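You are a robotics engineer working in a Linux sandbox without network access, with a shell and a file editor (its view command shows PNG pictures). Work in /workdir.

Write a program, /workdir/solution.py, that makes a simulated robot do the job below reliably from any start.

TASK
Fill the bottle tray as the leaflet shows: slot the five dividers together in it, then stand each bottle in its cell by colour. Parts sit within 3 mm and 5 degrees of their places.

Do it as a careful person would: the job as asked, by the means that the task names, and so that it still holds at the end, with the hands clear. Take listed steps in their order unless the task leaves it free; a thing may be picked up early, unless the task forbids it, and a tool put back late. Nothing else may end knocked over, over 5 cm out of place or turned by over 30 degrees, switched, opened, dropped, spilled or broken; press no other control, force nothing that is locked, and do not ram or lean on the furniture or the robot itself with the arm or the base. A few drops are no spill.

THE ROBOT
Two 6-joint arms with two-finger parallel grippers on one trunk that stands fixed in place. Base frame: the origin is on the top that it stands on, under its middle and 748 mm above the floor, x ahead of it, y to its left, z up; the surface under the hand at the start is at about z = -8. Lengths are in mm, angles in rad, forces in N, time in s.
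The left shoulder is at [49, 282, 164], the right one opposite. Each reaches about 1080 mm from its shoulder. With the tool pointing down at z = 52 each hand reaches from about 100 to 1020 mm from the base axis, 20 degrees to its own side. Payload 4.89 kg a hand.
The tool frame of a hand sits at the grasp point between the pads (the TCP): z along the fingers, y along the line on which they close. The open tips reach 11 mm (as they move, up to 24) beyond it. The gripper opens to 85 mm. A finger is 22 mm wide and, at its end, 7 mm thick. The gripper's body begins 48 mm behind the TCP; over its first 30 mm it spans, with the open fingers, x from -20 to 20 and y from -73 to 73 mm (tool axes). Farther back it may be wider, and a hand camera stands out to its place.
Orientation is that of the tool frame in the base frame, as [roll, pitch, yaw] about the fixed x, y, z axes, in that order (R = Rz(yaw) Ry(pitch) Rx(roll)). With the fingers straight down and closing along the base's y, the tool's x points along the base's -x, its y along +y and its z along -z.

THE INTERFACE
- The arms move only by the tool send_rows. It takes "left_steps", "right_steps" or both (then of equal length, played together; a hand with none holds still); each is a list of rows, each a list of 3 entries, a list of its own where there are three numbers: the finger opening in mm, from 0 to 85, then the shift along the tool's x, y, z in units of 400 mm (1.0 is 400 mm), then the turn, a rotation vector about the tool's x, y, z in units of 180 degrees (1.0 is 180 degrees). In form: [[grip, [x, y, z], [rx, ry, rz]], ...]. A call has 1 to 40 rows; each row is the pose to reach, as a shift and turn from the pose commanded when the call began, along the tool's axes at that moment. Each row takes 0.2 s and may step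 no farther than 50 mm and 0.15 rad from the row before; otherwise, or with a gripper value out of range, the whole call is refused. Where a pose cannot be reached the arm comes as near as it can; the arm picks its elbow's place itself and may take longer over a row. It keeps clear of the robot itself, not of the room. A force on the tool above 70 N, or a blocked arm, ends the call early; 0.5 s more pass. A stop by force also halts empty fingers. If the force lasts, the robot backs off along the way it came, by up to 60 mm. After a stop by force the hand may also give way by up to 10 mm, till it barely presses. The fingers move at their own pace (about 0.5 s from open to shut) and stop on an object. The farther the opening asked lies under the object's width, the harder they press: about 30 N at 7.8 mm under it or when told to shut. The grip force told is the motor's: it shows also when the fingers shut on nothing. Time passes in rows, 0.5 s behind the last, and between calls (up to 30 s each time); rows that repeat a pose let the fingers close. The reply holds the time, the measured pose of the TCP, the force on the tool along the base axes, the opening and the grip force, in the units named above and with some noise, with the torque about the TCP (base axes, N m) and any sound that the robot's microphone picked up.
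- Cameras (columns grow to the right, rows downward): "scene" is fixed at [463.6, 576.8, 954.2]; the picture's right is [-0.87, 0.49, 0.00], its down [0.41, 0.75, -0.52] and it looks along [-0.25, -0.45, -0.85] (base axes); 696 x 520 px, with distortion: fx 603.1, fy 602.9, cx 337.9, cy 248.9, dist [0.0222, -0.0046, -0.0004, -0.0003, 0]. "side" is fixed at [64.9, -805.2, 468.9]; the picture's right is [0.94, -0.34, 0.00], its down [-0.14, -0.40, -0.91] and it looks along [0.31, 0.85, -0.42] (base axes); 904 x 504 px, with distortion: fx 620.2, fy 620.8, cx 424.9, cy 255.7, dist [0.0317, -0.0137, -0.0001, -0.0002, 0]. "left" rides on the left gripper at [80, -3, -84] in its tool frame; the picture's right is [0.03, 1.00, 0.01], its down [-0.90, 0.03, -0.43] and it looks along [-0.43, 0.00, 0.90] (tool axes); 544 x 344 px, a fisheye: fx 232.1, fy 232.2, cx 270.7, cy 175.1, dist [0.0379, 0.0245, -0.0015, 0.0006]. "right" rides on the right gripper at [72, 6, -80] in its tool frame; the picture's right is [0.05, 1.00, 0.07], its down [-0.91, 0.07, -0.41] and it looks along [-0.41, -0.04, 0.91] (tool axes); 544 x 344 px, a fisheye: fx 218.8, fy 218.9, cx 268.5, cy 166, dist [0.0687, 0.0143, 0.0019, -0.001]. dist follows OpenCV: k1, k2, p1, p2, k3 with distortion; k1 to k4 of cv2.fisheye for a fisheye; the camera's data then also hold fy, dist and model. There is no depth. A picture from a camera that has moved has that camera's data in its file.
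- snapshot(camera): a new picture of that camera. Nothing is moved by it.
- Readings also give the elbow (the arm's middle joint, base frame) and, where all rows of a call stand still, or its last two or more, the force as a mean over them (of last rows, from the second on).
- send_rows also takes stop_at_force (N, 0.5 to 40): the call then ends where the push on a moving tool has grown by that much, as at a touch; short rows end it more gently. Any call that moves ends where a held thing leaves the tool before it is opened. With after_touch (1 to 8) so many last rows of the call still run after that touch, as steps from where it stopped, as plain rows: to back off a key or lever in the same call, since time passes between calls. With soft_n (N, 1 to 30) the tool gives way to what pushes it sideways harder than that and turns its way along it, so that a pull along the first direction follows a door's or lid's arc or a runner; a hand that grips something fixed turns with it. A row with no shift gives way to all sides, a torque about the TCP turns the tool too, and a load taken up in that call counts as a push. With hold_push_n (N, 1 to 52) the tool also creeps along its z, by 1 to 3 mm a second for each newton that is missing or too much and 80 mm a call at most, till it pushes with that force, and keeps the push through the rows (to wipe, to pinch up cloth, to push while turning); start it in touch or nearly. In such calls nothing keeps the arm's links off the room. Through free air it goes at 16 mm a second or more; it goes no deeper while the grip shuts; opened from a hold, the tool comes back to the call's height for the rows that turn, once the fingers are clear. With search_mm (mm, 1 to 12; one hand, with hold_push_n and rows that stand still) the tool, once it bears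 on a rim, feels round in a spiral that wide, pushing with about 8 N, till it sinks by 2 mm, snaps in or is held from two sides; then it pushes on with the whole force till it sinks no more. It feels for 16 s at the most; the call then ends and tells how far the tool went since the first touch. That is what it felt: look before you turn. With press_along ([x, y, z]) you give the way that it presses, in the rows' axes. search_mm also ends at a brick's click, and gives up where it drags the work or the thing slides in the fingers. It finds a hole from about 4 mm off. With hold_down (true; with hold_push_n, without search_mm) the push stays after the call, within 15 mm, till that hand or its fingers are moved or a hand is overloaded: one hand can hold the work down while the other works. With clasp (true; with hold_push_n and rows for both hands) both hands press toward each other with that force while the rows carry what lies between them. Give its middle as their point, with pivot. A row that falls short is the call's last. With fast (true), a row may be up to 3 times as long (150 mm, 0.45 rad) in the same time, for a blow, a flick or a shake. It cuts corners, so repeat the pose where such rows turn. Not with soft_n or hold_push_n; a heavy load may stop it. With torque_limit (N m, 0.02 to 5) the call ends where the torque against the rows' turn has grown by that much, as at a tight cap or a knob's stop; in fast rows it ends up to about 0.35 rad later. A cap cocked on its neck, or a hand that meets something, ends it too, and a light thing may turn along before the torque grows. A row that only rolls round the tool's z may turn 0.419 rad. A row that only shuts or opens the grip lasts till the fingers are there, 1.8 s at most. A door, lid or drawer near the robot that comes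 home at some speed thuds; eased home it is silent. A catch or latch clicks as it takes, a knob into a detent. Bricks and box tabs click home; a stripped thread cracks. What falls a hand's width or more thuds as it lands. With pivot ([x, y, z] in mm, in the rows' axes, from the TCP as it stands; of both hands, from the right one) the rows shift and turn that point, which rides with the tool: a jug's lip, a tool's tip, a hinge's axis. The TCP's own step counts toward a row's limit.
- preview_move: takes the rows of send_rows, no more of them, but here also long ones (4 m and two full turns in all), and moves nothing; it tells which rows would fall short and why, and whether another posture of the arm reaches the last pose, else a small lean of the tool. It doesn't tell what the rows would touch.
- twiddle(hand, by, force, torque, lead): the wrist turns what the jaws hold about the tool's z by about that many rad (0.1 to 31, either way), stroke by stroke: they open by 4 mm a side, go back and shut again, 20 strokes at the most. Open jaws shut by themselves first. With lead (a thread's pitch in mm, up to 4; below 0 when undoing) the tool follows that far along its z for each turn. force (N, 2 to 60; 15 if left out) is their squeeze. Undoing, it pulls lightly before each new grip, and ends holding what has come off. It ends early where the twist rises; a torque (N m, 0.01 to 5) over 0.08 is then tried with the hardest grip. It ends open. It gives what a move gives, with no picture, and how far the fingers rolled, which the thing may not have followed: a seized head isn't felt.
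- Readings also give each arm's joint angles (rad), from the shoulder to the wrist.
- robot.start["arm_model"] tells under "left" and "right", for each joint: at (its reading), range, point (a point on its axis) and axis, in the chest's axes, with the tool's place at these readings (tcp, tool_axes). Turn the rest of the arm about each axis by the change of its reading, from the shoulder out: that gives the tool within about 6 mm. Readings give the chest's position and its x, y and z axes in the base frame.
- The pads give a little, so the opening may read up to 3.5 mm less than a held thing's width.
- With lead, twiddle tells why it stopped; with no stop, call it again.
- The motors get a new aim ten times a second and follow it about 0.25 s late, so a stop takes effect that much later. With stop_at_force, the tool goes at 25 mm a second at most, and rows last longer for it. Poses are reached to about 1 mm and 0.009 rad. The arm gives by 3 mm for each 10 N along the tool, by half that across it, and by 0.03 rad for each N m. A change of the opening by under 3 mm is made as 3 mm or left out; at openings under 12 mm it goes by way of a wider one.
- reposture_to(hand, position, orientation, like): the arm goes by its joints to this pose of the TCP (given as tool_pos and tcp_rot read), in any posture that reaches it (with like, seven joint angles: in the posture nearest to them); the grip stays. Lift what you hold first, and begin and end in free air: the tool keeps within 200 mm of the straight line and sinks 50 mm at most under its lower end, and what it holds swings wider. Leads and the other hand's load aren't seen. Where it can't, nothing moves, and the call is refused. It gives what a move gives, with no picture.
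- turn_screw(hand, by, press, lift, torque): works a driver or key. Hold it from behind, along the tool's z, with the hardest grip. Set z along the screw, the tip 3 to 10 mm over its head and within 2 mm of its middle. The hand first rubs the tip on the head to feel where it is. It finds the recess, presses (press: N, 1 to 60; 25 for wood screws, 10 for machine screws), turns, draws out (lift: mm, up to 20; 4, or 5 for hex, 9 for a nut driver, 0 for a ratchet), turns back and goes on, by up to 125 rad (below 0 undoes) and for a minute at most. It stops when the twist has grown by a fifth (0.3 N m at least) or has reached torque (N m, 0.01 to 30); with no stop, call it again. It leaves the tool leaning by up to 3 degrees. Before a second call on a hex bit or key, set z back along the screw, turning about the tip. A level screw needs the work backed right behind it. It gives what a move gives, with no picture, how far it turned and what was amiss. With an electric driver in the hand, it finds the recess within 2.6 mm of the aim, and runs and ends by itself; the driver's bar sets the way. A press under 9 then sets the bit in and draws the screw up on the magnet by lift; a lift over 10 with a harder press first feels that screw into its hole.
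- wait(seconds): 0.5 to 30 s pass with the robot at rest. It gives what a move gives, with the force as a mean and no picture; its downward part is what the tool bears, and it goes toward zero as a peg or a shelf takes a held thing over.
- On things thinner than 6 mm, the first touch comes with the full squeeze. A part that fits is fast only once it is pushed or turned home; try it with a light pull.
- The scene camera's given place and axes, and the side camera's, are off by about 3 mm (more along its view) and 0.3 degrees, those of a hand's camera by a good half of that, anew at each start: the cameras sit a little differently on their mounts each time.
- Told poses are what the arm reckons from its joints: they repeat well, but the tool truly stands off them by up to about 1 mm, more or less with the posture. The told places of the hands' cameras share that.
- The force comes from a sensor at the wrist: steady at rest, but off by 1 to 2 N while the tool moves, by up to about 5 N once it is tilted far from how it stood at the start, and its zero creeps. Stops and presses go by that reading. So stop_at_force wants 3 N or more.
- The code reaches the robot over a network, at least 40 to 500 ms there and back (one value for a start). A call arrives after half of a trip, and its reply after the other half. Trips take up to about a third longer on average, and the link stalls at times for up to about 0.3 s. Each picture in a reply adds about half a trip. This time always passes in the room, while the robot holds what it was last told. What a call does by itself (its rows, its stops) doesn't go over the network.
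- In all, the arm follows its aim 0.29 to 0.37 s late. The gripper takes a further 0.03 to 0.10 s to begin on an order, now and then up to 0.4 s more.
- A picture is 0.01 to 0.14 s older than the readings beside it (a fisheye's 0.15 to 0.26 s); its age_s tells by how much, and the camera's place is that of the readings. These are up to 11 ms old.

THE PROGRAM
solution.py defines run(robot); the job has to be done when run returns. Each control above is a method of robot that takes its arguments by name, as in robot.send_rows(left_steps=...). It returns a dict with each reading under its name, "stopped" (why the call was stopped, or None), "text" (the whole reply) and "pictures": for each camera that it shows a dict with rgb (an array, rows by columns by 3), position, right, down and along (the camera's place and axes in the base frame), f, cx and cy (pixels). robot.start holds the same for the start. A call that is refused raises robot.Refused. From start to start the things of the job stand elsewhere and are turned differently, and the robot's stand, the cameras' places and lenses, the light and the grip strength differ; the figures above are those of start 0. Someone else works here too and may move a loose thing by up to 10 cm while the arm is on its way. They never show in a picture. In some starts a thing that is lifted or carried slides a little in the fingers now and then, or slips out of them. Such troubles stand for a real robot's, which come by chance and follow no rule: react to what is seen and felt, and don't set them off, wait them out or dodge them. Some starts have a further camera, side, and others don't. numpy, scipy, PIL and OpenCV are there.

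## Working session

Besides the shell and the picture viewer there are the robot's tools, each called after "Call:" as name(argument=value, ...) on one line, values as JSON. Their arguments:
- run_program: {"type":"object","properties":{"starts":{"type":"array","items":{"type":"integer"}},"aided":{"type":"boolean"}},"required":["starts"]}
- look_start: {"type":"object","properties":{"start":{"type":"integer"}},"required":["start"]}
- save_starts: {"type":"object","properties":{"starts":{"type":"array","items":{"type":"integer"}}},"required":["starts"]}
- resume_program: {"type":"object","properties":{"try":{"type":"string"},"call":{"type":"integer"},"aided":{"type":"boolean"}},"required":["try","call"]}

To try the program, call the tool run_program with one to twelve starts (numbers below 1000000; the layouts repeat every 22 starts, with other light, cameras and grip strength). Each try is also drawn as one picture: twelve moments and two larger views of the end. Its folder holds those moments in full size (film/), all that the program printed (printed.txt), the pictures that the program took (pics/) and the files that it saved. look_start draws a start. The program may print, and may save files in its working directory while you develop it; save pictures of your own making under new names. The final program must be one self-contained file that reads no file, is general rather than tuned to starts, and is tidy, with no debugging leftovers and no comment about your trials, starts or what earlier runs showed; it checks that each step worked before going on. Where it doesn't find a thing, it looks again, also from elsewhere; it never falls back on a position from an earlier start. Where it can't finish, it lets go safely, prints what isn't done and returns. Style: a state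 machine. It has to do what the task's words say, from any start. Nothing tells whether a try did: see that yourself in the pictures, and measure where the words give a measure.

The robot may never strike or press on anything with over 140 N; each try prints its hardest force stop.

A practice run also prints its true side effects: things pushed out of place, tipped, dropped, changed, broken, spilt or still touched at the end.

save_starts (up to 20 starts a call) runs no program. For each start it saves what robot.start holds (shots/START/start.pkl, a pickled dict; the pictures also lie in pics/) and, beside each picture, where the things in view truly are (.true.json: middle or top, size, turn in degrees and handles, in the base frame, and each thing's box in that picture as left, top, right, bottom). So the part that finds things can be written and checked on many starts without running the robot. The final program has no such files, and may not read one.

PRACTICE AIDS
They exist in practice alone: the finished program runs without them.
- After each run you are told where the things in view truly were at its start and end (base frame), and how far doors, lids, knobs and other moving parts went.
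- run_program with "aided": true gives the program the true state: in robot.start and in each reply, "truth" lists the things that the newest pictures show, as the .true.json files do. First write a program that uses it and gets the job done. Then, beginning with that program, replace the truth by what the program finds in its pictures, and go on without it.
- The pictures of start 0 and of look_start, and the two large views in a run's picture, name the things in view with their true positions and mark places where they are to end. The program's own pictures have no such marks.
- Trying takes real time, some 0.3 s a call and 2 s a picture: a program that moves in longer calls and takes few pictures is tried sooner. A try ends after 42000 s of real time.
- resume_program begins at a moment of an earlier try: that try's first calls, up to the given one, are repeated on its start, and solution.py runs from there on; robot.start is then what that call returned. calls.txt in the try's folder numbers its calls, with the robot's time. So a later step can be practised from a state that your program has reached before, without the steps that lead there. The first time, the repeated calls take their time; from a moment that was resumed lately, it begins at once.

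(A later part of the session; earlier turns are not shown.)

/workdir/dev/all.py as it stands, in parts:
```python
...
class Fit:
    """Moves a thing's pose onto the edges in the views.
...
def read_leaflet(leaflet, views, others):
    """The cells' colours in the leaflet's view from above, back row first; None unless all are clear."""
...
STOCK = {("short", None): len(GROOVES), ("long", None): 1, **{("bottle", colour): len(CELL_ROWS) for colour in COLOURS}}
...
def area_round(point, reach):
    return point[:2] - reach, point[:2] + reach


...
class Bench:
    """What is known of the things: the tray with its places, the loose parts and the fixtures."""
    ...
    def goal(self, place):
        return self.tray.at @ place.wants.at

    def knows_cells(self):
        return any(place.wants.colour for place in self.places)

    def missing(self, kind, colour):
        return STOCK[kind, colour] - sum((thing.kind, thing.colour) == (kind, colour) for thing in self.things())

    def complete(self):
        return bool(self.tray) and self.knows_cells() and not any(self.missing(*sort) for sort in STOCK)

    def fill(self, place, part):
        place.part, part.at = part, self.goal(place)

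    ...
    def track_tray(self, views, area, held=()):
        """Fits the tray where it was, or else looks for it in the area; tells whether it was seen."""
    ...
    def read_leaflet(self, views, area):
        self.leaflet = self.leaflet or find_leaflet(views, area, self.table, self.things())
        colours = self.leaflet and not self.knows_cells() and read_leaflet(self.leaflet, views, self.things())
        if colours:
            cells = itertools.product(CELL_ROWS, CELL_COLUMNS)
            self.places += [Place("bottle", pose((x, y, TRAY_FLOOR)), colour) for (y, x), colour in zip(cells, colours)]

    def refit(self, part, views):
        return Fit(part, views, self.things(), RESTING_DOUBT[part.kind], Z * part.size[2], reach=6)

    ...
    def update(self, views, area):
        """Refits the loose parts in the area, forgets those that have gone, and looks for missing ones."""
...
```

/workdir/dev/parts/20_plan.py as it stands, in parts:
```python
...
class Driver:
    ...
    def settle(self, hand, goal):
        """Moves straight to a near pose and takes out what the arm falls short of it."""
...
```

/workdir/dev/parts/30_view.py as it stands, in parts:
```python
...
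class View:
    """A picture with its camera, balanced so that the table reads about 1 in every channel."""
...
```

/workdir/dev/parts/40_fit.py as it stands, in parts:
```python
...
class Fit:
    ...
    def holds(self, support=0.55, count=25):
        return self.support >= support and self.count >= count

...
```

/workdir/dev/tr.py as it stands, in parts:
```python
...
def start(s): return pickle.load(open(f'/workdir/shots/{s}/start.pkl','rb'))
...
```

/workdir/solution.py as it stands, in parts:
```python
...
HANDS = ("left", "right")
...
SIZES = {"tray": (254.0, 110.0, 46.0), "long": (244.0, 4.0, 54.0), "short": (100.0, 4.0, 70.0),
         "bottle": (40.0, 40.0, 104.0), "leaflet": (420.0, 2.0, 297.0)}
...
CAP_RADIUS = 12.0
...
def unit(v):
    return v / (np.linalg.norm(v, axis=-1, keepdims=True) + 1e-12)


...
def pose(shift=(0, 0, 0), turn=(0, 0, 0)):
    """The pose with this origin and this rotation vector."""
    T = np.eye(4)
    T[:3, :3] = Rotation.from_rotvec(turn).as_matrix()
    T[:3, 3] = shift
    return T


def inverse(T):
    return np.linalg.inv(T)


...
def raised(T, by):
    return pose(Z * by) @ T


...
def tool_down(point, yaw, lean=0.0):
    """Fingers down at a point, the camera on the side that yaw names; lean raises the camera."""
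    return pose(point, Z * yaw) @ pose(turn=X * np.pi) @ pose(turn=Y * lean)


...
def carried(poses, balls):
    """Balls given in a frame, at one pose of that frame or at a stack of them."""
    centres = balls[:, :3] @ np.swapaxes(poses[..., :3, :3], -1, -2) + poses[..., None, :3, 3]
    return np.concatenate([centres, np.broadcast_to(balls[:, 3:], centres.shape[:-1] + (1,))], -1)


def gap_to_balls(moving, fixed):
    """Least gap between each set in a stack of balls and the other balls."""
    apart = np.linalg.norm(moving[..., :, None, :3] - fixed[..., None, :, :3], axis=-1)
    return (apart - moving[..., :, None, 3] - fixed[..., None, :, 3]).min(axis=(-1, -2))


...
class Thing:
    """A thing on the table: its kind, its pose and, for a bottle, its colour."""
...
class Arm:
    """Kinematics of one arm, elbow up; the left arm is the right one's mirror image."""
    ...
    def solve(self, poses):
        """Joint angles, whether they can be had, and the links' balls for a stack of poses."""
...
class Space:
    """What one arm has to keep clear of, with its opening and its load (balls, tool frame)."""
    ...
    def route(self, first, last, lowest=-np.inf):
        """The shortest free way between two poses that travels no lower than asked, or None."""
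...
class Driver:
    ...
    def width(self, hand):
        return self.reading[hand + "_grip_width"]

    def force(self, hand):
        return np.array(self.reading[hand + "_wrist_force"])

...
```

```bash
cd /workdir/dev && cat > parts/70_hands.py <<'E'


# ---------------------------------------------------------------------------- both hands

SAFE_HEIGHT = 365.0
ARM_CLEARANCE = 35.0


class Setback(Exception):
    """A step did not go as planned."""


def other_hand(hand):
    return HANDS[hand == "left"]


class Hands(Driver):
    """Moves the arms about among the things and each other, and takes the pictures."""

    def __init__(self, robot, bench):
        super().__init__(robot)
        self.bench = bench
        self.arms = {hand: Arm(hand, robot.start) for hand in HANDS}
        self.load = dict.fromkeys(HANDS)

    def nearest_first(self, point):
        return sorted(HANDS, key=lambda hand: np.linalg.norm(point - self.arms[hand].base))

    def balls(self, hand, at=None):
        """The arm with its load, as it stands or at that pose."""
        at = self.at(hand) if at is None else at
        load = [carried(at, self.load[hand].balls())] if self.load[hand] else []
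        return np.vstack([self.arms[hand].balls(at, self.width(hand))] + load)

    def view(self, camera):
        balls = [self.arms[hand].solve(self.at(hand)[None])[2][0][0] if hand == camera
                 else self.arms[hand].balls(self.at(hand), self.width(hand)) for hand in HANDS]
        gripper = (self.at(camera), self.width(camera)) if camera in HANDS else ()
        return View(camera, self.picture(camera), self.bench.mounts[camera], self.bench.table, np.vstack(balls), *gripper)

    def fixed_views(self):
        return [self.view(camera) for camera in self.bench.mounts if camera not in HANDS]

    def space(self, hand, alone=False, opening=None, without=None):
        """The hand's free space as it is, or empty at that opening; alone, the other arm is taken to give way."""
        robot_balls = self.balls(other_hand(hand))[:4 if alone else None]
        things = [thing for thing in self.bench.things() if thing is not without]
        load = self.load[hand].balls() if self.load[hand] and opening is None else None
        opening = max(self.opening[hand], self.width(hand)) if opening is None else opening
        return Space(self.arms[hand], self.at(hand), opening, self.bench.table, things, robot_balls, load)

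    def move(self, hand, way, **options):
        stop = self.follow(hand, way, **options)
        if stop:
            raise Setback(stop)

    def go(self, hand, goal, lowest=-np.inf, then=()):
        """Takes the hand to the goal; first the other arm makes room for this way and for the poses to come."""
        way = self.space(hand, alone=True).route(self.aim[hand], goal, lowest)
        if way is not None:
            self.make_room(other_hand(hand), np.vstack([self.balls(hand, at) for at in [*way[::2], goal, *then]]))
            way = self.space(hand).route(self.aim[hand], goal, lowest)
        if way is None or min(gap_to_balls(self.balls(hand, at), self.balls(other_hand(hand))) for at in [goal, *then]) < 4:
            raise Setback("there is no free way")
        self.move(hand, way)

    def make_room(self, hand, swept):
        """Parks the hand where its arm is clear of these balls, or as clear as it gets."""
        def clearance(at):
            return min(gap_to_balls(self.balls(hand, at)[4:], swept), ARM_CLEARANCE)

        now = clearance(self.at(hand))
        if now == ARM_CLEARANCE:
            return
        arm, space = self.arms[hand], self.space(hand)
        spots = [tool_down((*(arm.base[:2] + radius * np.array([np.cos(heading), arm.side * np.sin(heading)])), 420), np.pi)
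                 for heading in (0.55, 0.8, 0.3, 1.1, 0.0, -0.4, -0.8) for radius in (355, 280, 480)]
        spots = [at for at, room in zip(spots, space.room(spots)) if room > 3 and clearance(at) > now]
        for at in sorted(spots, key=lambda at: -clearance(at))[:8]:
            way = space.route(self.aim[hand], at)
            if way is not None:
                self.move(hand, way)
                return

    def look_round(self, hand, point, height, count, turn=0.0):
        """Views of a point from up to so many sides, from as near as the hand can get at this height."""
        yaws = np.linspace(-np.pi, np.pi, 12, endpoint=False) + turn
        rings = np.array([[tool_down((*point[:2], self.bench.table + height), yaw) @ pose(X * back) for yaw in yaws]
                          for back in (0, 90, 190)])
        space = self.space(hand, alone=True)
        free = np.array([space.room(ring) > 3 for ring in rings])
        stations = rings[free.argmax(0), np.arange(len(yaws))][free.any(0)]
        if not len(stations):
            return []
        stations = stations[np.argsort(self.arms[hand].solve(stations)[0][:, 5])]
        views = []
        for k in np.unique(((np.arange(count) + 0.5) / count * len(stations)).astype(int)):
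            try:
                self.go(hand, stations[k])
            except Setback:
                continue
            views.append(self.view(hand))
        return views
E
cat > parts/75_grips.py <<'E'


# ---------------------------------------------------------------------------- choosing a grip

PAD = 13.0
LOOK_HEIGHT = 55.0
LIFT = {"long": 85.0, "short": 85.0, "bottle": 25.0}
ARRIVAL = {"long": 85.0, "short": 90.0, "bottle": 128.0}
ENTRY = {"long": 62.0, "short": 66.0, "bottle": 80.0}


class Grip:
    """The tool's pose in a part's frame, the width between the pads, and the openings to take and leave it with."""

    def __init__(self, point, lean, width, openings):
        self.point, self.width, self.openings = np.array(point, float), width, openings
        self.tool = tool_down(point, 0.0, lean) @ pose(-Z * PAD)
        self.cost = 20 * abs(lean)


def grips_from_above(kind):
    """Grips that leave the part's lower end free, the handiest first."""
    top = SIZES[kind][2]
    for lean in (0, 0.3, -0.3, 0.55, -0.55, 0.8, -0.8):
        if kind == "bottle":
            yield Grip((0, 0, top - 8), lean, 2 * CAP_RADIUS, (48.0, 34.0))
        else:
            yield Grip((20 * (kind == "short"), 0, top - 12), lean, SIZES[kind][1], (16.0, 14.0))


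def spins(kind):
    """The turns about its upright that leave a part as it is."""
    count = 16 if kind == "bottle" else 2
    return np.array([pose(turn=Z * 2 * np.pi * k / count) for k in range(count)])


def backed(at, by):
    """The pose drawn back upward in the plane of the pads."""
    return pose(by * unit(Z - at[:3, 1] * at[2, 1])) @ at


class Move:
    """One hand's plan to take a part and put it down at a goal, which may be a place in the tray."""

    def __init__(self, hand, part, place, grip, spin, end_spin, cost):
        self.hand, self.part, self.place, self.grip = hand, part, place, grip
        self.spin, self.end_spin, self.cost = spin, end_spin, cost
        self.tries = 0

    @property
    def pick(self):
        return self.part.at @ self.spin @ self.grip.tool


def plan_move(hands, part, place, shunned):
    """The handiest move that brings the part to the place, or None."""
    best = None
    for grip, (rank, hand) in itertools.product(grips_from_above(part.kind), enumerate(hands.nearest_first(part.middle))):
        base_cost = grip.cost + 8 * rank + 10 * shunned.count((hand, part.name))
        if best and best.cost < base_cost + 3:
            continue
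        picks, puts = (at @ spins(part.kind) @ grip.tool for at in (part.at, hands.bench.goal(place)))
        costs, rolls = [], []
        for poses, opening, rise in zip((picks, puts), grip.openings, (LIFT[part.kind] + 30, ARRIVAL[part.kind])):
            space = hands.space(hand, True, opening, part)
            room = np.min([space.room([backed(at, by) for at in poses]) for by in (0, rise / 2, rise)], axis=0)
            costs.append(np.where(room > 0.5, 0.6 * np.maximum(10 - room, 0), np.inf))
            rolls.append(hands.arms[hand].solve(poses)[0][:, 5])
        total = base_cost + np.add.outer(*costs) + 0.4 * np.abs(np.subtract.outer(*rolls)) + 0.2 * np.add.outer(*np.abs(rolls))
        first, last = np.unravel_index(total.argmin(), total.shape)
        if total.min() < (best.cost if best else np.inf):
            best = Move(hand, part, place, grip, spins(part.kind)[first], spins(part.kind)[last], total.min())
    return best
E
cat > parts/80_job.py <<'E'


# ---------------------------------------------------------------------------- the job

TOUCH = 6.0
HELD_DOUBT = {"bottle": (1.5, 0.4, 3, 0.004, 0.03, 0), "short": (2, 0.5, 4, 0.005, 0.04, 0.005),
              "long": (2, 0.5, 4, 0.005, 0.03, 0.005)}
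NUDGES = [(0, 0), (0, 0), (1.5, 0), (-1.5, 0), (0, 1.5), (0, -1.5), (3, 0), (-3, 0), (0, 3), (0, -3)]
MIDDLE_STATIONS = [(330, 50, 1.57), (490, 150, 3.14), (320, 240, 3.14), (440, 215, 2.2)]
SIDE_STATIONS = [(330, 740, -1.57), (200, 890, -1.57), (390, 940, -2.4), (280, 1090, -1.57), (330, 1120, 3.14)]


class Job:
    """The state machine: each state is a method that returns the next state, or None at the end."""

    def __init__(self, robot):
        self.bench = Bench(robot.start["pictures"])
        self.hands = Hands(robot, self.bench)
        self.scene = robot.start["pictures"]["scene"]
        self.area = self.focus = self.move = None
        self.shunned = []
        self.searches = self.setbacks = 0

    def run(self):
        state = self.survey
        while state:
            state = self.step(state)

    def step(self, state):
        try:
            return state()
        except (Setback, self.hands.robot.Refused) as setback:
            print(f"{state.__name__}: {setback}")
            self.setbacks += 1
            return self.recover if self.setbacks < 30 else self.finish

    # ---- finding the things

    def survey(self):
        """Looks over the bench from high up, first where the scene camera points, till the tray is found."""
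        bench, hands = self.bench, self.hands
        for hand in HANDS:
            hands.move(hand, [raised(hands.at(hand), max(SAFE_HEIGHT - hands.at(hand)[2, 3], 0))])
        eye, along = np.array(self.scene["position"]), np.array(self.scene["along"])
        aim = eye[1] - eye[2] * along[1] / along[2]
        for middle in sorted((0, 1100, -1100), key=lambda y: abs(y - aim)):
            self.area = np.array([(-60, middle - 640), (760, middle + 640)])
            views = []
            for hand, side in zip(HANDS, (1, -1)):
                for x, y, yaw in MIDDLE_STATIONS if middle == 0 else SIDE_STATIONS if middle * side > 0 else []:
                    hands.go(hand, tool_down((x, side * y, SAFE_HEIGHT), side * yaw))
                    views.append(hands.view(hand))
            views += hands.fixed_views()
            if bench.track_tray(views, self.area):
                bench.calibrate(views)
                bench.read_leaflet(views, self.area)
                bench.update(views, self.area)
                self.focus, self.overview = bench.tray.middle, views
                return self.calibrate
        return self.finish

    def calibrate(self):
        """Looks at the tray from close by, to learn how the cameras sit."""
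        views = self.overview
        for hand in reversed(HANDS):
            views = views + self.hands.look_round(hand, self.bench.tray.top, 165, 3)
        self.bench.calibrate(views)
        return self.choose

    def search(self):
        """Looks for what is missing: first round the spot of the last trouble, then ever farther off."""
        bench, hands = self.bench, self.hands
        self.searches += 1
        if self.searches > 3:
            return self.finish
        views = []
        for hand in hands.nearest_first(self.focus)[:self.searches]:
            views += hands.look_round(hand, self.focus, 150 + 75 * self.searches, 4, self.searches)
        views += hands.fixed_views()
        area = area_round(self.focus, 260) if self.searches == 1 else self.area
        bench.track_tray(views, area)
        bench.read_leaflet(views, self.area)
        bench.update(views, area)
        return self.choose

    def recover(self):
        hands, move = self.hands, self.move
        if move:
            self.focus = hands.at(move.hand)[:3, 3]
            if self.holding():
                return self.carry
            hands.load[move.hand] = self.move = None
            hands.follow(move.hand, [raised(hands.aim[move.hand], 40)])
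            hands.grip(move.hand, 85.0)
        return self.search

    # ---- one part after the other

    def holding(self):
        return bool(self.hands.load[self.move.hand]) and self.hands.width(self.move.hand) > 0.45 * self.move.grip.width

    def choose(self):
        """Picks the next place of the leaflet's first open step, and a part for it; those by the arms' bases go first."""
        bench, hands = self.bench, self.hands
        self.move = None
        if not bench.complete():
            return self.search
        self.searches = 0
        for step in (bench.places[:1], bench.places[1:5], bench.places[5:10], bench.places[10:]):
            pairs = [(part, place) for place in step for part in bench.loose if not place.part and part.name == place.wants.name]
            pairs.sort(key=lambda pair: min(np.linalg.norm(pair[0].middle - arm.base) for arm in hands.arms.values()))
            for part, place in pairs:
                self.move = plan_move(hands, part, place, self.shunned)
                if self.move:
                    return self.approach
            if pairs and pairs[0][0].kind != "bottle":
                break
        return self.finish

    def approach(self):
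        """Goes to above the part and looks whether it is still there."""
        bench, hands, move = self.bench, self.hands, self.move
        self.focus = move.part.middle
        hands.go(move.hand, backed(move.pick, LOOK_HEIGHT), then=[move.pick])
        bench.update([hands.view(move.hand)], area_round(self.focus, 150))
        if not bench.complete() or move.part not in bench.loose or np.linalg.norm(move.part.middle - self.focus) > 6:
            return self.choose
        return self.grasp

    def grasp(self):
        hands, move = self.hands, self.move
        hand = move.hand
        hands.opening[hand] = move.grip.openings[0]
        hands.move(hand, [backed(move.pick, 32)] * 2)
        hands.settle(hand, backed(move.pick, 32))
        hands.move(hand, [move.pick], row=4.0, stop_at_force=TOUCH)
        if abs(hands.grip(hand, 0.0) - move.grip.width) > 2.5:
            hands.grip(hand, move.grip.openings[0])
            raise Setback("the fingers did not shut on the part as they should")
        self.bench.loose.remove(move.part)
        hands.load[hand] = Thing(move.part.kind, inverse(move.grip.tool))
        hands.move(hand, [raised(move.pick, LIFT[move.part.kind])], row=15.0)
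        return self.carry

    def seat(self):
        """The tool's pose with the part at its goal."""
        move = self.move
        nudge = pose((*NUDGES[move.tries], 0))
        return self.bench.goal(move.place) @ move.end_spin @ nudge @ inverse(self.hands.load[move.hand].at)

    def carry(self):
        self.hands.go(self.move.hand, raised(self.seat(), ARRIVAL[self.move.part.kind]), then=[self.seat()])
        return self.align

    def align(self):
        """Looks where the tray is and how the part sits in the fingers, and brings it right over its place."""
        bench, hands, move = self.bench, self.hands, self.move
        hand, part = move.hand, move.part
        views = [hands.view(hand)]
        if not self.holding():
            raise Setback("the part has slipped out")
        part.at = hands.at(hand) @ hands.load[hand].at
        fit = Fit(part, views, bench.things(), HELD_DOUBT[part.kind], move.grip.point, reach=12)
        if fit.holds(0.5):
            hands.load[hand].at = inverse(hands.at(hand)) @ part.at
        area = area_round(bench.tray.middle, 260)
        if not (bench.track_tray(views, area, [part]) or bench.track_tray(views + hands.fixed_views(), area, [part])):
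            raise Setback("the tray is not to be seen")
        entry = raised(self.seat(), ENTRY[part.kind])
        miss = entry[:3, 3] - hands.at(hand)[:3, 3]
        if np.linalg.norm(miss[:2]) > 20:
            return self.carry
        hands.move(hand, [raised(entry, -miss[2]), entry], row=15.0)
        hands.settle(hand, entry)
        return self.insert if np.linalg.norm(miss) < 6 else self.align

    def insert(self):
        """Lowers the part till it bears; where that is short of its seat, lifts it for another try."""
        hands, move = self.hands, self.move
        seat = self.seat()
        hands.follow(move.hand, [raised(seat, -5)], row=3.0, stop_at_force=TOUCH)
        if not self.holding():
            raise Setback("the part has slipped out")
        if hands.at(move.hand)[2, 3] < seat[2, 3] + 9:
            return self.release
        hands.move(move.hand, [raised(seat, ENTRY[move.part.kind])], row=10.0)
        move.tries += 1
        return self.align if move.tries < len(NUDGES) else self.finish

    def release(self):
        hands, move = self.hands, self.move
        hands.grip(move.hand, move.grip.openings[1])
        hands.load[move.hand] = None
        self.bench.fill(move.place, move.part)
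        hands.move(move.hand, [raised(hands.aim[move.hand], 70)], row=20.0)
        hands.grip(move.hand, 85.0)
        return self.check

    def check(self):
        """Looks whether the part sits in its place."""
        bench, move = self.bench, self.move
        views = [self.hands.view(move.hand)]
        bench.track_tray(views, area_round(bench.tray.middle, 260))
        self.fit = bench.refit(move.part, views)
        bench.fill(move.place, move.part)
        return self.choose

    def finish(self):
        for hand in HANDS:
            self.hands.follow(hand, [raised(self.hands.aim[hand], max(250 - self.hands.aim[hand][2, 3], 0))])
        undone = [place.wants.name for place in self.bench.places if not place.part]
        print("Not in place: " + ", ".join(undone) if undone else "The tray is filled.")


def run(robot):
    Job(robot).run()
E
cat > debug.py <<'E'


# ======================= development wrapper (not part of the final program)
import pickle, time, traceback
np.set_printoptions(precision=1, suppress=True, linewidth=200)
TRUE_NAME = {'floor polish bottle': 'red bottle', 'lemon oil bottle': 'yellow bottle', 'pine wash bottle': 'green bottle', 'rinse aid bottle': 'blue bottle', 'silver dip bottle': 'white bottle'}
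LOG = open('log.txt', 'w')
def log(*a): print(*a, file=LOG, flush=True)
def run(robot):
    job = Job(robot); hands, bench = job.hands, job.bench; shots = []; cur = {'state': '', 'truth': [], 'fits': []}
    def picture(camera):
        rep = robot.snapshot(camera=camera); p = rep['pictures'][camera]; cur['truth'] = cur['truth'] + (rep.get('truth') or [])
        q = dict(p); q['rgb'] = cv2.imencode('.png', p['rgb'])[1]
        shots.append(dict(cam=camera, tag=cur['state'], pic=q, at={h: hands.at(h) for h in HANDS}, width={h: hands.width(h) for h in HANDS}, truth=rep.get('truth'),
                          things=[(t.kind, t.at.copy(), t.colour) for t in bench.things()], table=bench.table, mounts={k: m.copy() for k, m in bench.mounts.items()},
                          placed=[bool(p.part) for p in bench.places], focus=job.focus, part=job.move and (job.move.part.kind, job.move.part.colour),
                          load={h: l and l.at.copy() for h, l in hands.load.items()}))
        return p
    hands.picture = picture
    fit_init = Fit.__init__
    def logged(self, *a, **k):
        fit_init(self, *a, **k); cur['fits'].append(self)
    Fit.__init__ = logged
    follow = hands.follow
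    def follow_logged(hand, way, **k):
        s = follow(hand, way, **k)
        snd = [l for l in hands.reading['text'].split('\n') if 'sound' in l.lower() or 'heard' in l.lower()]
        if s or snd: log('      stop', hand, hands.at(hand)[:3, 3], 'F', hands.force(hand), 'w', hands.width(hand), (s or '')[:40], snd, 'short %.1f' % (hands.at(hand)[2, 3] - way[-1][2, 3]))
        return s
    hands.follow = follow_logged
    def err(t):
        name = 'bottle tray' if t.kind == 'tray' else t.name
        c = [x for x in cur['truth'] if TRUE_NAME.get(x['name'], x['name']) == name]
        if not c: return ''
        x = min(c[::-1], key=lambda x: np.linalg.norm(t.middle - x['centre']))
        return 'err%s tilt %.1f/%s' % (t.middle - x['centre'], np.degrees(t.tilt), x.get('tilt'))
    state = job.survey
    try:
        while state:
            name = cur['state'] = state.__name__; cur['fits'] = []; cur['truth'] = []; t0 = time.time(); n0 = len(shots)
            state = job.step(state); m = job.move; out = ''
            own = [f for f in cur['fits'] if m and f.thing is m.part]; tf = [f for f in cur['fits'] if f.thing.kind == 'tray']
            fs = lambda F: ' '.join('%.2f/%d' % (f.support, f.count) for f in F[-3:])
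            if name in ('survey', 'calibrate', 'search', 'inspect') and bench.tray: out = 'table %.1f tray %s %s missing %s leaflet %s %s' % (bench.table, err(bench.tray), fs(tf), [s for s in STOCK if bench.missing(*s)], bench.knows_cells(), [(p.name, p.middle, err(p)) for p in bench.loose if p.tilt > 0.15])
            if name == 'choose' and m: out = '%s at %s by %s grip %.0f cost %.1f %s' % (m.part.name, m.part.middle, m.hand, m.grip.cost, m.cost, '' if m.place in bench.places else 'ASIDE')
            if name in ('approach', 'align') and own: out = '%s %s d%s' % (err(m.part), fs(own), own[-1].state[:6] * [1, 1, 1, 57, 57, 57])
            if name in ('align', 'check') and tf: out += ' | tray %s %s' % (err(bench.tray).split('tilt')[0], fs(tf))
            if name == 'check' and own: out += ' off %s %s true %s' % (own[-1].state[:2], fs(own), err(m.part))
            log('%5.0f %3d %-9s %4.1fs %s' % (hands.reading['time_s'], n0, name, time.time() - t0, out))
    except Exception:
        log(traceback.format_exc()); print(traceback.format_exc()[-600:])
    finally:
        Fit.__init__ = fit_init
        pickle.dump(dict(shots=shots, start={k: v for k, v in robot.start.items() if k != 'pictures'}), open('shots.pkl', 'wb'))
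E
cat > build.sh <<'E'
cd /workdir; if [ "$1" = final ]; then cat dev/parts/*.py > solution.py; else cat dev/parts/*.py dev/debug.py > solution.py; fi; python -c "import solution" && wc -l solution.py
E
sh build.sh; df -h /workdir | tail -1
```

```text
1518 solution.py
/dev/vda        252G  1.9G   80G   3% /
```

Call:
run_program(starts=[1,3,5], aided=true)

```text
start 1: the program ran to its end; ended at 397 s after 275 calls; force stops 0; side effects: lot short0 is still touched; picture: runs/008_start1/film.png
truly, at the start (base frame, mm): bottle tray middle [231.0, 122.0, 23.0], turned -46.0 degrees; long divider middle [300.0, 412.0, 35.0], turned -26.0 degrees; short divider middle [331.0, 477.0, 43.0], turned 154.0 degrees; short divider middle [316.0, 445.0, 43.0], turned 154.0 degrees; short divider middle [285.0, 380.0, 43.0], turned 154.0 degrees; short divider middle [269.0, 347.0, 43.0], turned 154.0 degrees; floor polish bottle middle [485.0, -180.0, 52.0], turned -178.0 degrees; floor polish bottle middle [375.0, -194.0, 52.0], turned -72.0 degrees; lemon oil bottle middle [256.0, -180.0, 52.0], turned -18.0 degrees; lemon oil bottle middle [458.0, -52.0, 52.0], turned -12.0 degrees; pine wash bottle middle [314.0, -289.0, 52.0], turned 25.0 degrees; pine wash bottle middle [177.0, -281.0, 52.0], turned -8.0 degrees; rinse aid bottle middle [303.0, -33.0, 52.0], turned -40.0 degrees; rinse aid bottle middle [429.0, -129.0, 52.0], turned -28.0 degrees; silver dip bottle middle [451.0, -279.0, 52.0], turned 25.0 degrees; silver dip bottle middle [222.0, -133.0, 52.0], turned 131.0 degrees
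truly, at the end (base frame, mm): bottle tray middle [184.0, 0.0, 23.0], turned -139.0 degrees; long divider middle [125.0, 69.0, 176.0], turned -121.0 degrees; short divider middle [63.0, 38.0, 218.0], turned -30.0 degrees; short divider middle [109.0, 54.0, 189.0], turned -4.0 degrees; short divider middle [132.0, 93.0, 172.0], turned -3.0 degrees; short divider middle [154.0, 131.0, 153.0], turned -1.0 degrees; floor polish bottle middle [485.0, -180.0, 52.0], turned -178.0 degrees; floor polish bottle middle [375.0, -194.0, 52.0], turned -72.0 degrees; lemon oil bottle middle [256.0, -180.0, 52.0], turned -18.0 degrees; lemon oil bottle middle [458.0, -52.0, 52.0], turned -12.0 degrees; pine wash bottle middle [314.0, -289.0, 52.0], turned 25.0 degrees; pine wash bottle middle [177.0, -281.0, 52.0], turned -8.0 degrees; rinse aid bottle middle [304.0, -36.0, 52.0], turned -39.0 degrees; rinse aid bottle middle [429.0, -129.0, 52.0], turned -28.0 degrees; silver dip bottle middle [451.0, -279.0, 52.0], turned 25.0 degrees; silver dip bottle middle [222.0, -133.0, 52.0], turned 131.0 degrees
align: the tray is not to be seen
align: the tray is not to be seen
align: the tray is not to be seen
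align: the tray is not to be seen
align: the tray is not to be seen
align: the tray is not to be seen
align: the tray is not to be seen
align: the tray is not to be seen
align: the tray is not to be seen
align: the tray is not to be seen
align: the tray is not to be seen
align: the tray is not to be seen
align: the tray is not to be seen
align: the tray is not to be seen
align: the tray is not to be seen
align: the tray is not to be seen
align: the tray is not to be seen
align: the tray is not to be seen
align: the tray is not to be seen
align: the tray is not to be seen
align: the tray is not to be seen
align: the tray is not to be seen
align: the tray is not to be seen
align: the tray is not to be seen
align: the tray is not to be seen
align: the tray is not to be seen
align: the tray is not to be seen
align: the tray is not to be seen
align: the tray is not to be seen
align: the tray is not to be seen
Not in place: short divider, red bottle, yellow bottle, green bottle, blue bottle, white bottle, red bottle, yellow bottle, green bottle, blue bottle, white bottle

start 3: the program ran to its end; ended at 909 s after 438 calls; force stops 0; side effects: none; picture: runs/008_start3/film.png
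truly, at the start (base frame, mm): bottle tray middle [261.0, 9.0, 15.0], turned -153.0 degrees; long divider middle [254.0, 258.0, 27.0], turned 44.0 degrees; short divider middle [204.0, 310.0, 35.0], turned -136.0 degrees; short divider middle [229.0, 284.0, 35.0], turned -136.0 degrees; short divider middle [279.0, 232.0, 35.0], turned -136.0 degrees; short divider middle [304.0, 206.0, 35.0], turned -136.0 degrees; floor polish bottle middle [439.0, 5.0, 44.0], turned -16.0 degrees; floor polish bottle middle [171.0, -171.0, 44.0], turned 98.0 degrees; lemon oil bottle middle [412.0, -396.0, 44.0], turned 169.0 degrees; lemon oil bottle middle [360.0, -281.0, 44.0], turned -12.0 degrees; pine wash bottle middle [163.0, -252.0, 44.0], turned 162.0 degrees; pine wash bottle middle [249.0, -139.0, 44.0], turned -19.0 degrees; rinse aid bottle middle [438.0, -106.0, 44.0], turned 46.0 degrees; rinse aid bottle middle [303.0, -274.0, 44.0], turned 6.0 degrees; silver dip bottle middle [352.0, -89.0, 44.0], turned 18.0 degrees; silver dip bottle middle [508.0, -184.0, 44.0], turned 163.0 degrees
truly, at the end (base frame, mm): bottle tray middle [262.0, 8.0, 15.0], turned -153.0 degrees; long divider middle [261.0, 8.0, 23.0], turned 27.0 degrees; short divider middle [204.0, 311.0, 35.0], turned -136.0 degrees; short divider middle [229.0, 285.0, 35.0], turned -136.0 degrees; short divider middle [278.0, 233.0, 35.0], turned -136.0 degrees; short divider middle [303.0, 207.0, 35.0], turned -136.0 degrees; floor polish bottle middle [439.0, 5.0, 44.0], turned -16.0 degrees; floor polish bottle middle [171.0, -171.0, 44.0], turned 98.0 degrees; lemon oil bottle middle [412.0, -396.0, 44.0], turned 169.0 degrees; lemon oil bottle middle [360.0, -281.0, 44.0], turned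 -12.0 degrees; pine wash bottle middle [163.0, -252.0, 44.0], turned 162.0 degrees; pine wash bottle middle [249.0, -139.0, 44.0], turned -19.0 degrees; rinse aid bottle middle [438.0, -106.0, 44.0], turned 46.0 degrees; rinse aid bottle middle [303.0, -274.0, 44.0], turned 6.0 degrees; silver dip bottle middle [352.0, -89.0, 44.0], turned 18.0 degrees; silver dip bottle middle [508.0, -184.0, 44.0], turned 163.0 degrees
approach: there is no free way
approach: there is no free way
approach: there is no free way
approach: there is no free way
approach: there is no free way
approach: there is no free way
approach: there is no free way
approach: there is no free way
approach: there is no free way
approach: there is no free way
approach: there is no free way
approach: there is no free way
approach: there is no free way
approach: there is no free way
approach: there is no free way
approach: there is no free way
approach: there is no free way
approach: there is no free way
approach: there is no free way
approach: there is no free way
approach: there is no free way
approach: there is no free way
approach: there is no free way
approach: there is no free way
approach: there is no free way
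approach: there is no free way
approach: there is no free way
approach: there is no free way
approach: there is no free way
approach: there is no free way
Not in place: short divider, short divider, short divider, short divider, red bottle, yellow bottle, green bottle, blue bottle, white bottle, red bottle, yellow bottle, green bottle, blue bottle, white bottle

start 5: the program ran to its end; ended at 227 s after 125 calls; force stops 0; side effects: lot long is still touched; picture: runs/008_start5/film.png
truly, at the start (base frame, mm): bottle tray middle [253.0, -36.0, 21.0], turned -79.0 degrees; long divider middle [194.0, 224.0, 33.0], turned -1.0 degrees; short divider middle [201.0, 296.0, 41.0], turned 180.0 degrees; short divider middle [201.0, 260.0, 41.0], turned 179.0 degrees; short divider middle [201.0, 188.0, 41.0], turned 180.0 degrees; short divider middle [201.0, 152.0, 41.0], turned 180.0 degrees; floor polish bottle middle [542.0, -185.0, 50.0], turned -57.0 degrees; floor polish bottle middle [428.0, -179.0, 50.0], turned -16.0 degrees; lemon oil bottle middle [90.0, -176.0, 50.0], turned -136.0 degrees; lemon oil bottle middle [343.0, -302.0, 50.0], turned 22.0 degrees; pine wash bottle middle [397.0, -362.0, 50.0], turned 11.0 degrees; pine wash bottle middle [213.0, -364.0, 50.0], turned -142.0 degrees; rinse aid bottle middle [487.0, -359.0, 50.0], turned 10.0 degrees; rinse aid bottle middle [263.0, -523.0, 50.0], turned 38.0 degrees; silver dip bottle middle [438.0, -257.0, 50.0], turned -67.0 degrees; silver dip bottle middle [337.0, -200.0, 50.0], turned 74.0 degrees
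truly, at the end (base frame, mm): bottle tray middle [256.0, -35.0, 21.0], turned -76.0 degrees; long divider middle [260.0, -38.0, 220.0], turned 104.0 degrees; short divider middle [201.0, 297.0, 41.0], turned 179.0 degrees; short divider middle [201.0, 261.0, 41.0], turned 179.0 degrees; short divider middle [201.0, 190.0, 41.0], turned 179.0 degrees; short divider middle [200.0, 153.0, 41.0], turned 179.0 degrees; floor polish bottle middle [542.0, -185.0, 50.0], turned -57.0 degrees; floor polish bottle middle [428.0, -179.0, 50.0], turned -16.0 degrees; lemon oil bottle middle [90.0, -176.0, 50.0], turned -136.0 degrees; lemon oil bottle middle [343.0, -302.0, 50.0], turned 22.0 degrees; pine wash bottle middle [397.0, -362.0, 50.0], turned 11.0 degrees; pine wash bottle middle [213.0, -364.0, 50.0], turned -142.0 degrees; rinse aid bottle middle [487.0, -359.0, 50.0], turned 10.0 degrees; rinse aid bottle middle [263.0, -523.0, 50.0], turned 38.0 degrees; silver dip bottle middle [438.0, -257.0, 50.0], turned -67.0 degrees; silver dip bottle middle [337.0, -200.0, 50.0], turned 74.0 degrees
Not in place: long divider, short divider, short divider, short divider, short divider, red bottle, yellow bottle, green bottle, blue bottle, white bottle, red bottle, yellow bottle, green bottle, blue bottle, white bottle
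```

```bash
cd /workdir/runs && head -90 008_start1/log.txt | cut -c1-190; echo; head -30 008_start3/log.txt| cut -c1-190; echo; head -50 008_start5/log.txt| cut -c1-190
```

```text
   29   0 survey    41.3s table -1.4 tray err[-0.7 -0.5 -1.4] tilt 0.0/0 0.81/2493 0.81/2493 0.94/2469 missing [] leaflet True [('short divider', array([332.9, 483. ,  42. ]), 'err[ 1.9  6. 
   77  10 calibrate 26.2s table -0.0 tray err[ 0.  -0.5 -0. ] tilt 0.0/0 0.96/4133 missing [] leaflet True [('short divider', array([332.9, 483. ,  42. ]), 'err[ 1.9  6.  -1. ] tilt 8.7/0')]
   77  16 choose     0.0s long divider at [300.  413.   33.7] by left grip 0 cost 6.2 
   82  16 approach   3.5s err[ 1.7 -0.6 -1.4] tilt 0.2/0 0.96/194 d[-2.3  0.5  0.   0.5  0.   0.1]
   89  17 grasp      4.6s 
   93  17 carry      2.9s 
   98  17 align      4.7s err[ 0.3 -0.2  0.8] tilt 1.0/0 0.83/87 d[ 1.9 -0.1  2.3  0.9  0.3  0.1] | tray err[-0.1  0.2 -0. ]  1.00/220
  102  18 align      4.5s err[-0.3  0.7 -0.7] tilt 1.2/1 0.84/85 d[ 0.3 -0.3 -1.7  0.1 -1.3 -0.1] | tray err[-0.1  0.1 -0. ]  1.00/209
      stop left [231.8 119.7  57.3] F [-0.5  0.2  2.1] w 4.1 stopped in row 23 (left hand): the force [] short 4.0
  108  19 insert     4.8s 
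  112  19 release    3.0s 
  112  19 check      0.7s  | tray err[-0.4  0.2 -0. ]  0.99/298 off [-0.2 -0.2] 1.00/124 true err[ 0.6  0.2 -0. ] tilt 0.0/0
  112  20 choose     0.0s short divider at [269.2 345.7  41.6] by left grip 0 cost 3.6 
  119  20 approach   4.2s err[ 0.2  0.6 -1.4] tilt 1.4/0 0.89/89 d[ 0.9 -0.9  0.  -1.3  0.  -0.5]
  130  21 grasp      6.6s 
  134  21 carry      3.7s 
  139  21 align      4.6s err[-0.9  0.2 -0.7] tilt 0.9/0 0.96/45 d[ 0.3 -0.5  0.6  0.1 -0.6  0. ] | tray err[-0.1  0.6 -0. ]  0.96/273
  144  22 align      4.6s err[-0.5 -0.9  0.7] tilt 0.4/1 1.00/45 d[0.4 0.2 0.8 0.2 0.3 0. ] | tray err[-0.1  0.5 -0. ]  0.97/271
      stop left [168.  159.3  74.1] F [-0.2 -0.2  1.3] w 4.1 stopped in row 24 (left hand): the force [] short 5.6
  150  23 insert     5.3s 
  154  23 release    2.8s 
  154  23 check      0.8s  | tray err[-0.1  0.5 -0. ]  0.98/282 off [-0.3  0.1] 1.00/75 true err[ 0.2  0.5 -0. ] tilt 0.0/0
  154  24 choose     0.0s short divider at [284.5 380.2  41.6] by left grip 0 cost 3.5 
  159  24 approach   3.2s err[-0.8  0.6 -1.4] tilt 1.1/0 0.91/89 d[ 0.4  0.2  0.  -0.7  0.  -0.4]
  169  25 grasp      6.3s 
  173  25 carry      3.7s 
  178  25 align      4.8s err[ 0.3  0.1 -1.1] tilt 0.8/0 1.00/41 d[ 0.2  0.1  1.   0.1 -0.8 -0.1] | tray err[-0.1  0.6 -0. ]  0.92/265
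  183  26 align      4.3s err[-0.1 -0.2 -0.8] tilt 0.4/1 1.00/44 d[-0.1 -0.4 -0.1  0.1 -0.1 -0.1] | tray err[-0.3  0.5 -0. ]  0.98/265
      stop left [200.8 124.6  73.4] F [0.3 0.2 0.9] w 4.1 stopped in row 24 (left hand): the force [] short 4.4
  189  27 insert     6.5s 
  193  27 release    2.8s 
  193  27 check      0.8s  | tray err[ 0.8  0.5 -0. ]  0.96/258 off [-0.8 -0.1] 0.91/66 true err[ 0.2 -0.2 -0. ] tilt 0.0/1
  193  28 choose     0.0s short divider at [315.7 446.   41.7] by left grip 0 cost 3.2 
  196  28 approach   2.6s err[ 0.5  0.7 -1.3] tilt 0.0/0 0.90/89 d[-0.8  0.3  0.  -0.7 -0.   0.4]
  207  29 grasp      7.2s 
  211  29 carry      3.8s 
  216  29 align      4.9s err[ 0.1 -0.4  0. ] tilt 0.3/0 1.00/41 d[ 0.9 -0.   1.5  0.2  0.   0. ] | tray err[ 0.2  0.3 -0. ]  0.91/254
  221  30 align      4.5s err[0.6 0.5 1.8] tilt 0.2/0 0.98/46 d[ 0.9 -0.4  1.6 -0.2  0.2  0.1] | tray err[ 0.3  0.1 -0. ]  0.87/249
      stop left [261.4 116.3  73.8] F [ 0.1 -0.3  1.9] w 4.1 stopped in row 24 (left hand): the force [] short 6.9
  226  31 insert     6.9s 
  231  31 release    3.1s 
  231  31 check      0.8s  | tray err[-0.  -0.4 -0. ]  0.87/256 off [ 0.4 -0.2] 0.96/76 true err[ 0.5  0.2 -0. ] tilt 0.0/0
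  231  32 choose     0.0s short divider at [332.4 478.4  41.8] by left grip 0 cost 3.2 
  236  32 approach   3.3s err[ 0.3 -0.3 -1.2] tilt 0.4/0 0.96/89 d[ 0.3 -0.1  0.  -0.1 -0.   0. ]
  246  33 grasp      6.2s 
  251  33 carry      3.6s 
  256  33 align      4.3s err[1.4 0.2 0.5] tilt 0.5/0 0.96/45 d[ 1.  -0.3  2.1  0.1 -0.5  0.2] | tray err[-0.3 -0.1 -0. ]  0.95/241
  260  34 align      3.8s err[1.5 0.6 2.5] tilt 0.5/0 0.96/47 d[ 1.  -0.   2.2 -0.1  0.5  0.1] | tray err[-0.6 -0.6 -0. ]  0.86/235
      stop left [292.7  80.9 112.6] F [-0.3  0.1 -0.1] w 4.1 stopped in row 11 (left hand): the force [] short 47.0
  265  35 insert     5.2s 
  265  35 align      7.4s err[2.4 2.  4.8] tilt 0.5/0 1.00/47 d[ 1.2 -0.2  1.5  0.1  0.4  0.1] | tray err[-2.6  2.4 -9. ]  0.25/527 0.22/399 0.20/564
  265  38 recover    0.0s 
  270  38 carry      4.0s 
  270  38 align      6.0s err[2.9 2.  5.6] tilt 0.2/0 0.98/47 d[ 0.  -0.1  0.5 -0.  -0.1 -0.1] | tray err[  0.4   7.4 -29. ]  0.14/471 0.26/581 0.10/550
  270  41 recover    0.0s 
  274  41 carry      3.6s 
  274  41 align      1.7s err[2.6 1.6 5.7] tilt 0.8/0 1.00/47 d[-0.1  0.1  0.2  0.   0.8  0.1] | tray err[-117.1   -3.1  -26. ]  0.35/242 0.61/155 0.64/153
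  279  42 carry      8.2s 
  279  42 align      7.0s err[-2.6  1.4  9.4] tilt 2.4/18 0.78/45 d[0.4 0.3 1.1 1.  0.5 0.1] | tray err[-18.1  10.9 -47. ]  0.35/508 0.27/574 0.14/335
  279  45 recover    0.0s 
  283  45 carry      5.6s 
  283  45 align      6.8s err[-2.4  0.8 13.8] tilt 2.4/18 0.76/55 d[ 1.4 -0.1  3.5  0.9  0.9  0.3] | tray err[-18.1  10.9 -47. ]  0.36/469 0.26/570 0.17/343
  283  48 recover    0.0s 
  287  48 carry      4.7s 
  287  48 align      6.8s err[-1.7  1.5 14.9] tilt 2.4/20 0.68/59 d[0.9 0.  1.4 0.8 0.2 0.3] | tray err[-18.1  11.9 -47. ]  0.24/560 0.31/452 0.15/587
  287  51 recover    0.0s 
  291  51 carry      5.1s 
  291  51 align      7.0s err[-1.2  1.5 16.5] tilt 2.3/21 0.71/59 d[ 0.8 -0.1  1.4  0.4 -0.   0.2] | tray err[-18.1  11.9 -47. ]  0.27/558 0.36/441 0.11/496
  291  54 recover    0.0s 
  295  54 carry      5.1s 
  295  54 align      7.0s err[-1.4  1.8 17.9] tilt 3.5/22 0.74/58 d[-0.4  0.4  1.3  0.3 -1.5  0.3] | tray err[-19.1  12.9 -47. ]  0.26/558 0.32/443 0.34/562
  295  57 recover    0.0s 
  299  57 carry      5.3s 
  299  57 align      7.3s err[-1.3  1.8 20. ] tilt 3.6/23 0.72/57 d[ 0.2 -0.3  2.7  0.1 -1.7 -0. ] | tray err[-20.1  13.9 -46. ]  0.38/485 0.31/589 0.30/517
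  299  60 recover    0.0s 
  303  60 carry      5.9s 
  303  60 align      7.9s err[-0.7  1.8 22.6] tilt 3.0/24 0.72/57 d[ 1.1  0.5  3.3  0.3 -0.8  0.1] | tray err[-20.1  13.9 -46. ]  0.20/550 0.33/563 0.31/567
  303  63 recover    0.0s 
  308  63 carry      6.6s 
  308  63 align      8.1s err[-1.   3.  24.6] tilt 2.5/26 0.70/57 d[ 0.7  0.2  1.3  0.2 -0.4  0. ] | tray err[-20.1  13.9 -46. ]  0.21/519 0.36/511 0.15/341
  308  66 recover    0.0s 
  312  66 carry      6.8s 
  312  66 align      7.9s err[-0.5  2.4 25.3] tilt 2.9/27 0.72/57 d[ 1.4 -0.2  1.4  0.1 -0.6 -0. ] | tray err[-20.1  14.9 -46. ]  0.19/551 0.39/513 0.32/559
  312  69 recover    0.0s 
  316  69 carry      6.9s 
  316  69 align      8.1s err[ 0.5  3.  25.4] tilt 3.3/28 0.70/57 d[ 0.7  0.3  0.3  0.3 -1.1  0. ] | tray err[-21.1  14.9 -46. ]  0.15/510 0.20/368 0.38/517
  316  72 recover    0.0s 
  320  72 carry      6.8s 
  320  72 align      8.0s err[ 0.4  3.1 25.3] tilt 3.1/30 0.71/58 d[ 1.1  0.2 -0.   0.1 -0.9 -0. ] | tray err[-21.1  14.9 -46. ]  0.17/372 0.17/587 0.31/547
  320  75 recover    0.0s 

   31   0 survey    41.8s table -9.3 tray err[-0.8  0.  -1.3] tilt 0.0/0 0.82/2631 0.82/2631 0.96/2631 missing [] leaflet True []
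   78  10 calibrate 27.3s table -8.8 tray err[-0.3 -0.  -0.8] tilt 0.0/0 0.97/4423 missing [] leaflet True []
   78  16 choose     0.0s long divider at [253.2 258.6  25.7] by left grip 0 cost 5.8 
   82  16 approach   2.8s err[-0.3  0.7 -1.3] tilt 0.4/0 1.00/124 d[ 0.4 -0.3  0.   0.  -0.  -0. ]
   93  17 grasp      7.1s 
   96  17 carry      2.7s 
  102  17 align      5.1s err[ 0.7  0.1 -0.5] tilt 0.3/0 0.96/56 d[-0.2 -0.1  1.5  0.   0.1  0. ] | tray err[-0.1  0.2 -0.8]  1.00/216
  107  18 align      4.7s err[ 0.4 -0.2 -0.3] tilt 0.2/1 0.95/56 d[ 0.4  0.3  0.1 -0.   0.1 -0. ] | tray err[-0.  -0.2 -0.8]  1.00/209
      stop left [261.4   7.9  49. ] F [-0.7  0.6  1.1] w 4.0 stopped in row 23 (left hand): the force [] short 5.3
  112  19 insert     4.9s 
  117  19 release    2.7s 
  117  19 check      0.8s  | tray err[-0.4  0.3 -0.8]  1.00/300 off [0.6 0.4] 0.98/124 true err[ 0.6  0.3 -0.8] tilt 0.0/0
  117  20 choose     0.1s short divider at [204.5 312.   33.7] by right grip 0 cost 11.4 
  122  20 approach   2.3s 
  124  20 recover    1.3s 
  143  20 search    15.2s table -8.8 tray err[-0.9  0.6 -0.8] tilt 0.0/0 0.98/1030 missing [] leaflet True []
  143  26 choose     0.1s short divider at [204.5 312.   33.7] by right grip 0 cost 11.4 
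  147  26 approach   1.3s 
  149  26 recover    1.1s 
  170  26 search    15.4s table -8.8 tray err[-0.9  0.4 -0.8] tilt 0.0/0 0.97/1023 missing [] leaflet True []
  170  32 choose     0.1s short divider at [204.5 312.   33.7] by right grip 0 cost 11.4 
  174  32 approach   1.3s 
  176  32 recover    1.1s 
  198  32 search    16.2s table -8.8 tray err[-0.8  0.4 -0.8] tilt 0.0/0 0.97/1035 missing [] leaflet True []
  198  38 choose     0.1s short divider at [204.5 312.   33.7] by right grip 0 cost 11.4 
  201  38 approach   1.5s 
  204  38 recover    1.3s 
  225  38 search    16.1s table -8.8 tray err[-0.8  0.5 -0.8] tilt 0.0/0 0.96/1037 missing [] leaflet True []
  225  44 choose     0.1s short divider at [204.5 312.   33.7] by right grip 0 cost 11.4 
  228  44 approach   1.3s 

   30   0 survey    43.9s table -4.5 tray err[ 0.3  0.8 -2.5] tilt 0.0/0 0.61/2764 0.61/2762 0.97/2770 missing [] leaflet True []
   78  10 calibrate 26.4s table -3.3 tray err[ 0.4  0.4 -1.3] tilt 0.0/0 0.98/4526 missing [] leaflet True []
   78  16 choose     0.0s long divider at [193.9 225.   30.5] by left grip 0 cost 7.0 
   87  16 approach   5.2s err[-1.   1.6 -2.5] tilt 1.8/0 0.96/177 d[-0.9 -0.   0.   1.1  0.   0. ]
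   98  17 grasp      6.7s 
  104  17 carry      5.6s 
  109  17 align      4.7s err[-0.   1.5 -4.6] tilt 1.7/0 0.77/77 d[ 1.5  0.  -2.1  0.1 -1.7 -0.1] | tray err[ 0.3  0.4 -1.3]  1.00/191
  114  18 align      4.9s err[-0.1  1.5 -4.8] tilt 1.2/2 0.62/77 d[ 0.4 -0.   0.5 -0.1 -1.2 -0.1] | tray err[ 0.4  0.4 -1.3]  1.00/162
      stop left [254.1 -37.9  80.7] F [0.1 1.  0.1] w 4.0 stopped in row 16 (left hand): the force [] short 28.4
  120  19 insert     5.4s 
  125  19 align      4.7s err[-0.1  2.2 -4.3] tilt 2.2/7 0.73/77 d[0.4 0.  0.9 0.1 2.5 0. ] | tray err[-0.1  2.3 -1.3]  1.00/160
      stop left [252.7 -38.   72.2] F [ 0.2  0.4 -0.7] w 4.0 stopped in row 19 (left hand): the force [] short 20.8
  131  20 insert     6.2s 
  136  20 align      4.6s err[-0.7  2.3 -4.3] tilt 0.4/5 0.67/75 d[ 0.1 -0.1 -0.  -0.   0.4 -0. ] | tray err[-1.1  4.3 -1.3]  1.00/161
      stop left [253.  -37.2  69. ] F [0.1 0.3 0.6] w 4.0 stopped in row 19 (left hand): the force [] short 17.6
  142  21 insert     6.1s 
  147  21 align      4.4s err[-0.7  2.3 -4. ] tilt 0.1/4 0.69/75 d[0.1 0.  0.4 0.  0.  0. ] | tray err[-0.1  1.3 -1.3]  1.00/159
      stop left [253.6 -39.   69.5] F [ 0.2  0.3 -0.9] w 4.0 stopped in row 19 (left hand): the force [] short 18.5
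  154  22 insert     5.8s 
  159  22 align      4.4s err[-0.9  2.  -4.1] tilt 0.5/4 0.71/75 d[ 0.  -0.2 -0.6  0.  -0.2 -0.1] | tray err[-0.5  5.4 -1.3]  0.99/158
      stop left [252.5 -38.3  69.7] F [ 0.3  0.4 -0.4] w 4.0 stopped in row 19 (left hand): the force [] short 18.1
  165  23 insert     6.1s 
  170  23 align      4.5s err[-0.3  2.1 -3.8] tilt 0.2/5 0.67/75 d[-0.2  0.2 -0.1  0.  -0.   0. ] | tray err[-0.7  3.2 -1.3]  1.00/160
      stop left [254.8 -37.6  70.9] F [0.6 0.1 0.3] w 4.0 stopped in row 19 (left hand): the force [] short 19.2
  177  24 insert     6.2s 
  182  24 align      4.7s err[-0.6  1.8 -3.8] tilt 0.5/5 0.65/74 d[-0.1 -0.2  0.7 -0.   0.4 -0. ] | tray err[-0.7  2.9 -1.3]  1.00/160
      stop left [255.3 -34.3  65.8] F [-0.1  0.8 -1.1] w 4.0 stopped in row 20 (left hand): the force [] short 14.8
  188  25 insert     6.4s 
  193  25 align      4.6s err[-0.2  1.9 -2.9] tilt 0.4/4 0.65/74 d[-0.1  0.3  0.2  0.   0.2  0.1] | tray err[ 0.1  0.5 -1.3]  1.00/169
  198  26 align      5.1s err[-1.   1.6 -2.3] tilt 1.9/4 0.90/71 d[-0.3  0.5  0.7  1.7  0.9 -0.2] | tray err[ 0.1  0.5 -1.3]  1.00/158
      stop left [257.5 -41.2  87.1] F [ 0.1  0.7 -0.2] w 4.0 stopped in row 13 (left hand): the force [] short 37.0
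  203  27 insert     4.5s 
  208  27 align      5.1s err[-1.5  2.1 -4.2] tilt 0.4/5 0.87/76 d[ 0.6  0.  -1.1  0.2  0.1  0. ] | tray err[ 0.1  0.5 -1.3]  1.00/158
      stop left [254.4 -40.2  83.5] F [0.2 1.2 0.5] w 4.0 stopped in row 15 (left hand): the force [] short 32.4
  214  28 insert     5.2s 
  219  28 align      4.9s err[-1.6  2.6 -4.9] tilt 0.1/5 0.84/44 d[ 0.2 -0.2 -0.5  0.   0.6  0. ] | tray err[-0.3  0.3 -1.3]  1.00/160
      stop left [259.  -38.8  82.4] F [-0.2  0.8 -0.4] w 4.0 stopped in row 16 (left hand): the force [] short 30.8
  224  29 insert     5.6s 
  227  29 finish     1.9s 
```

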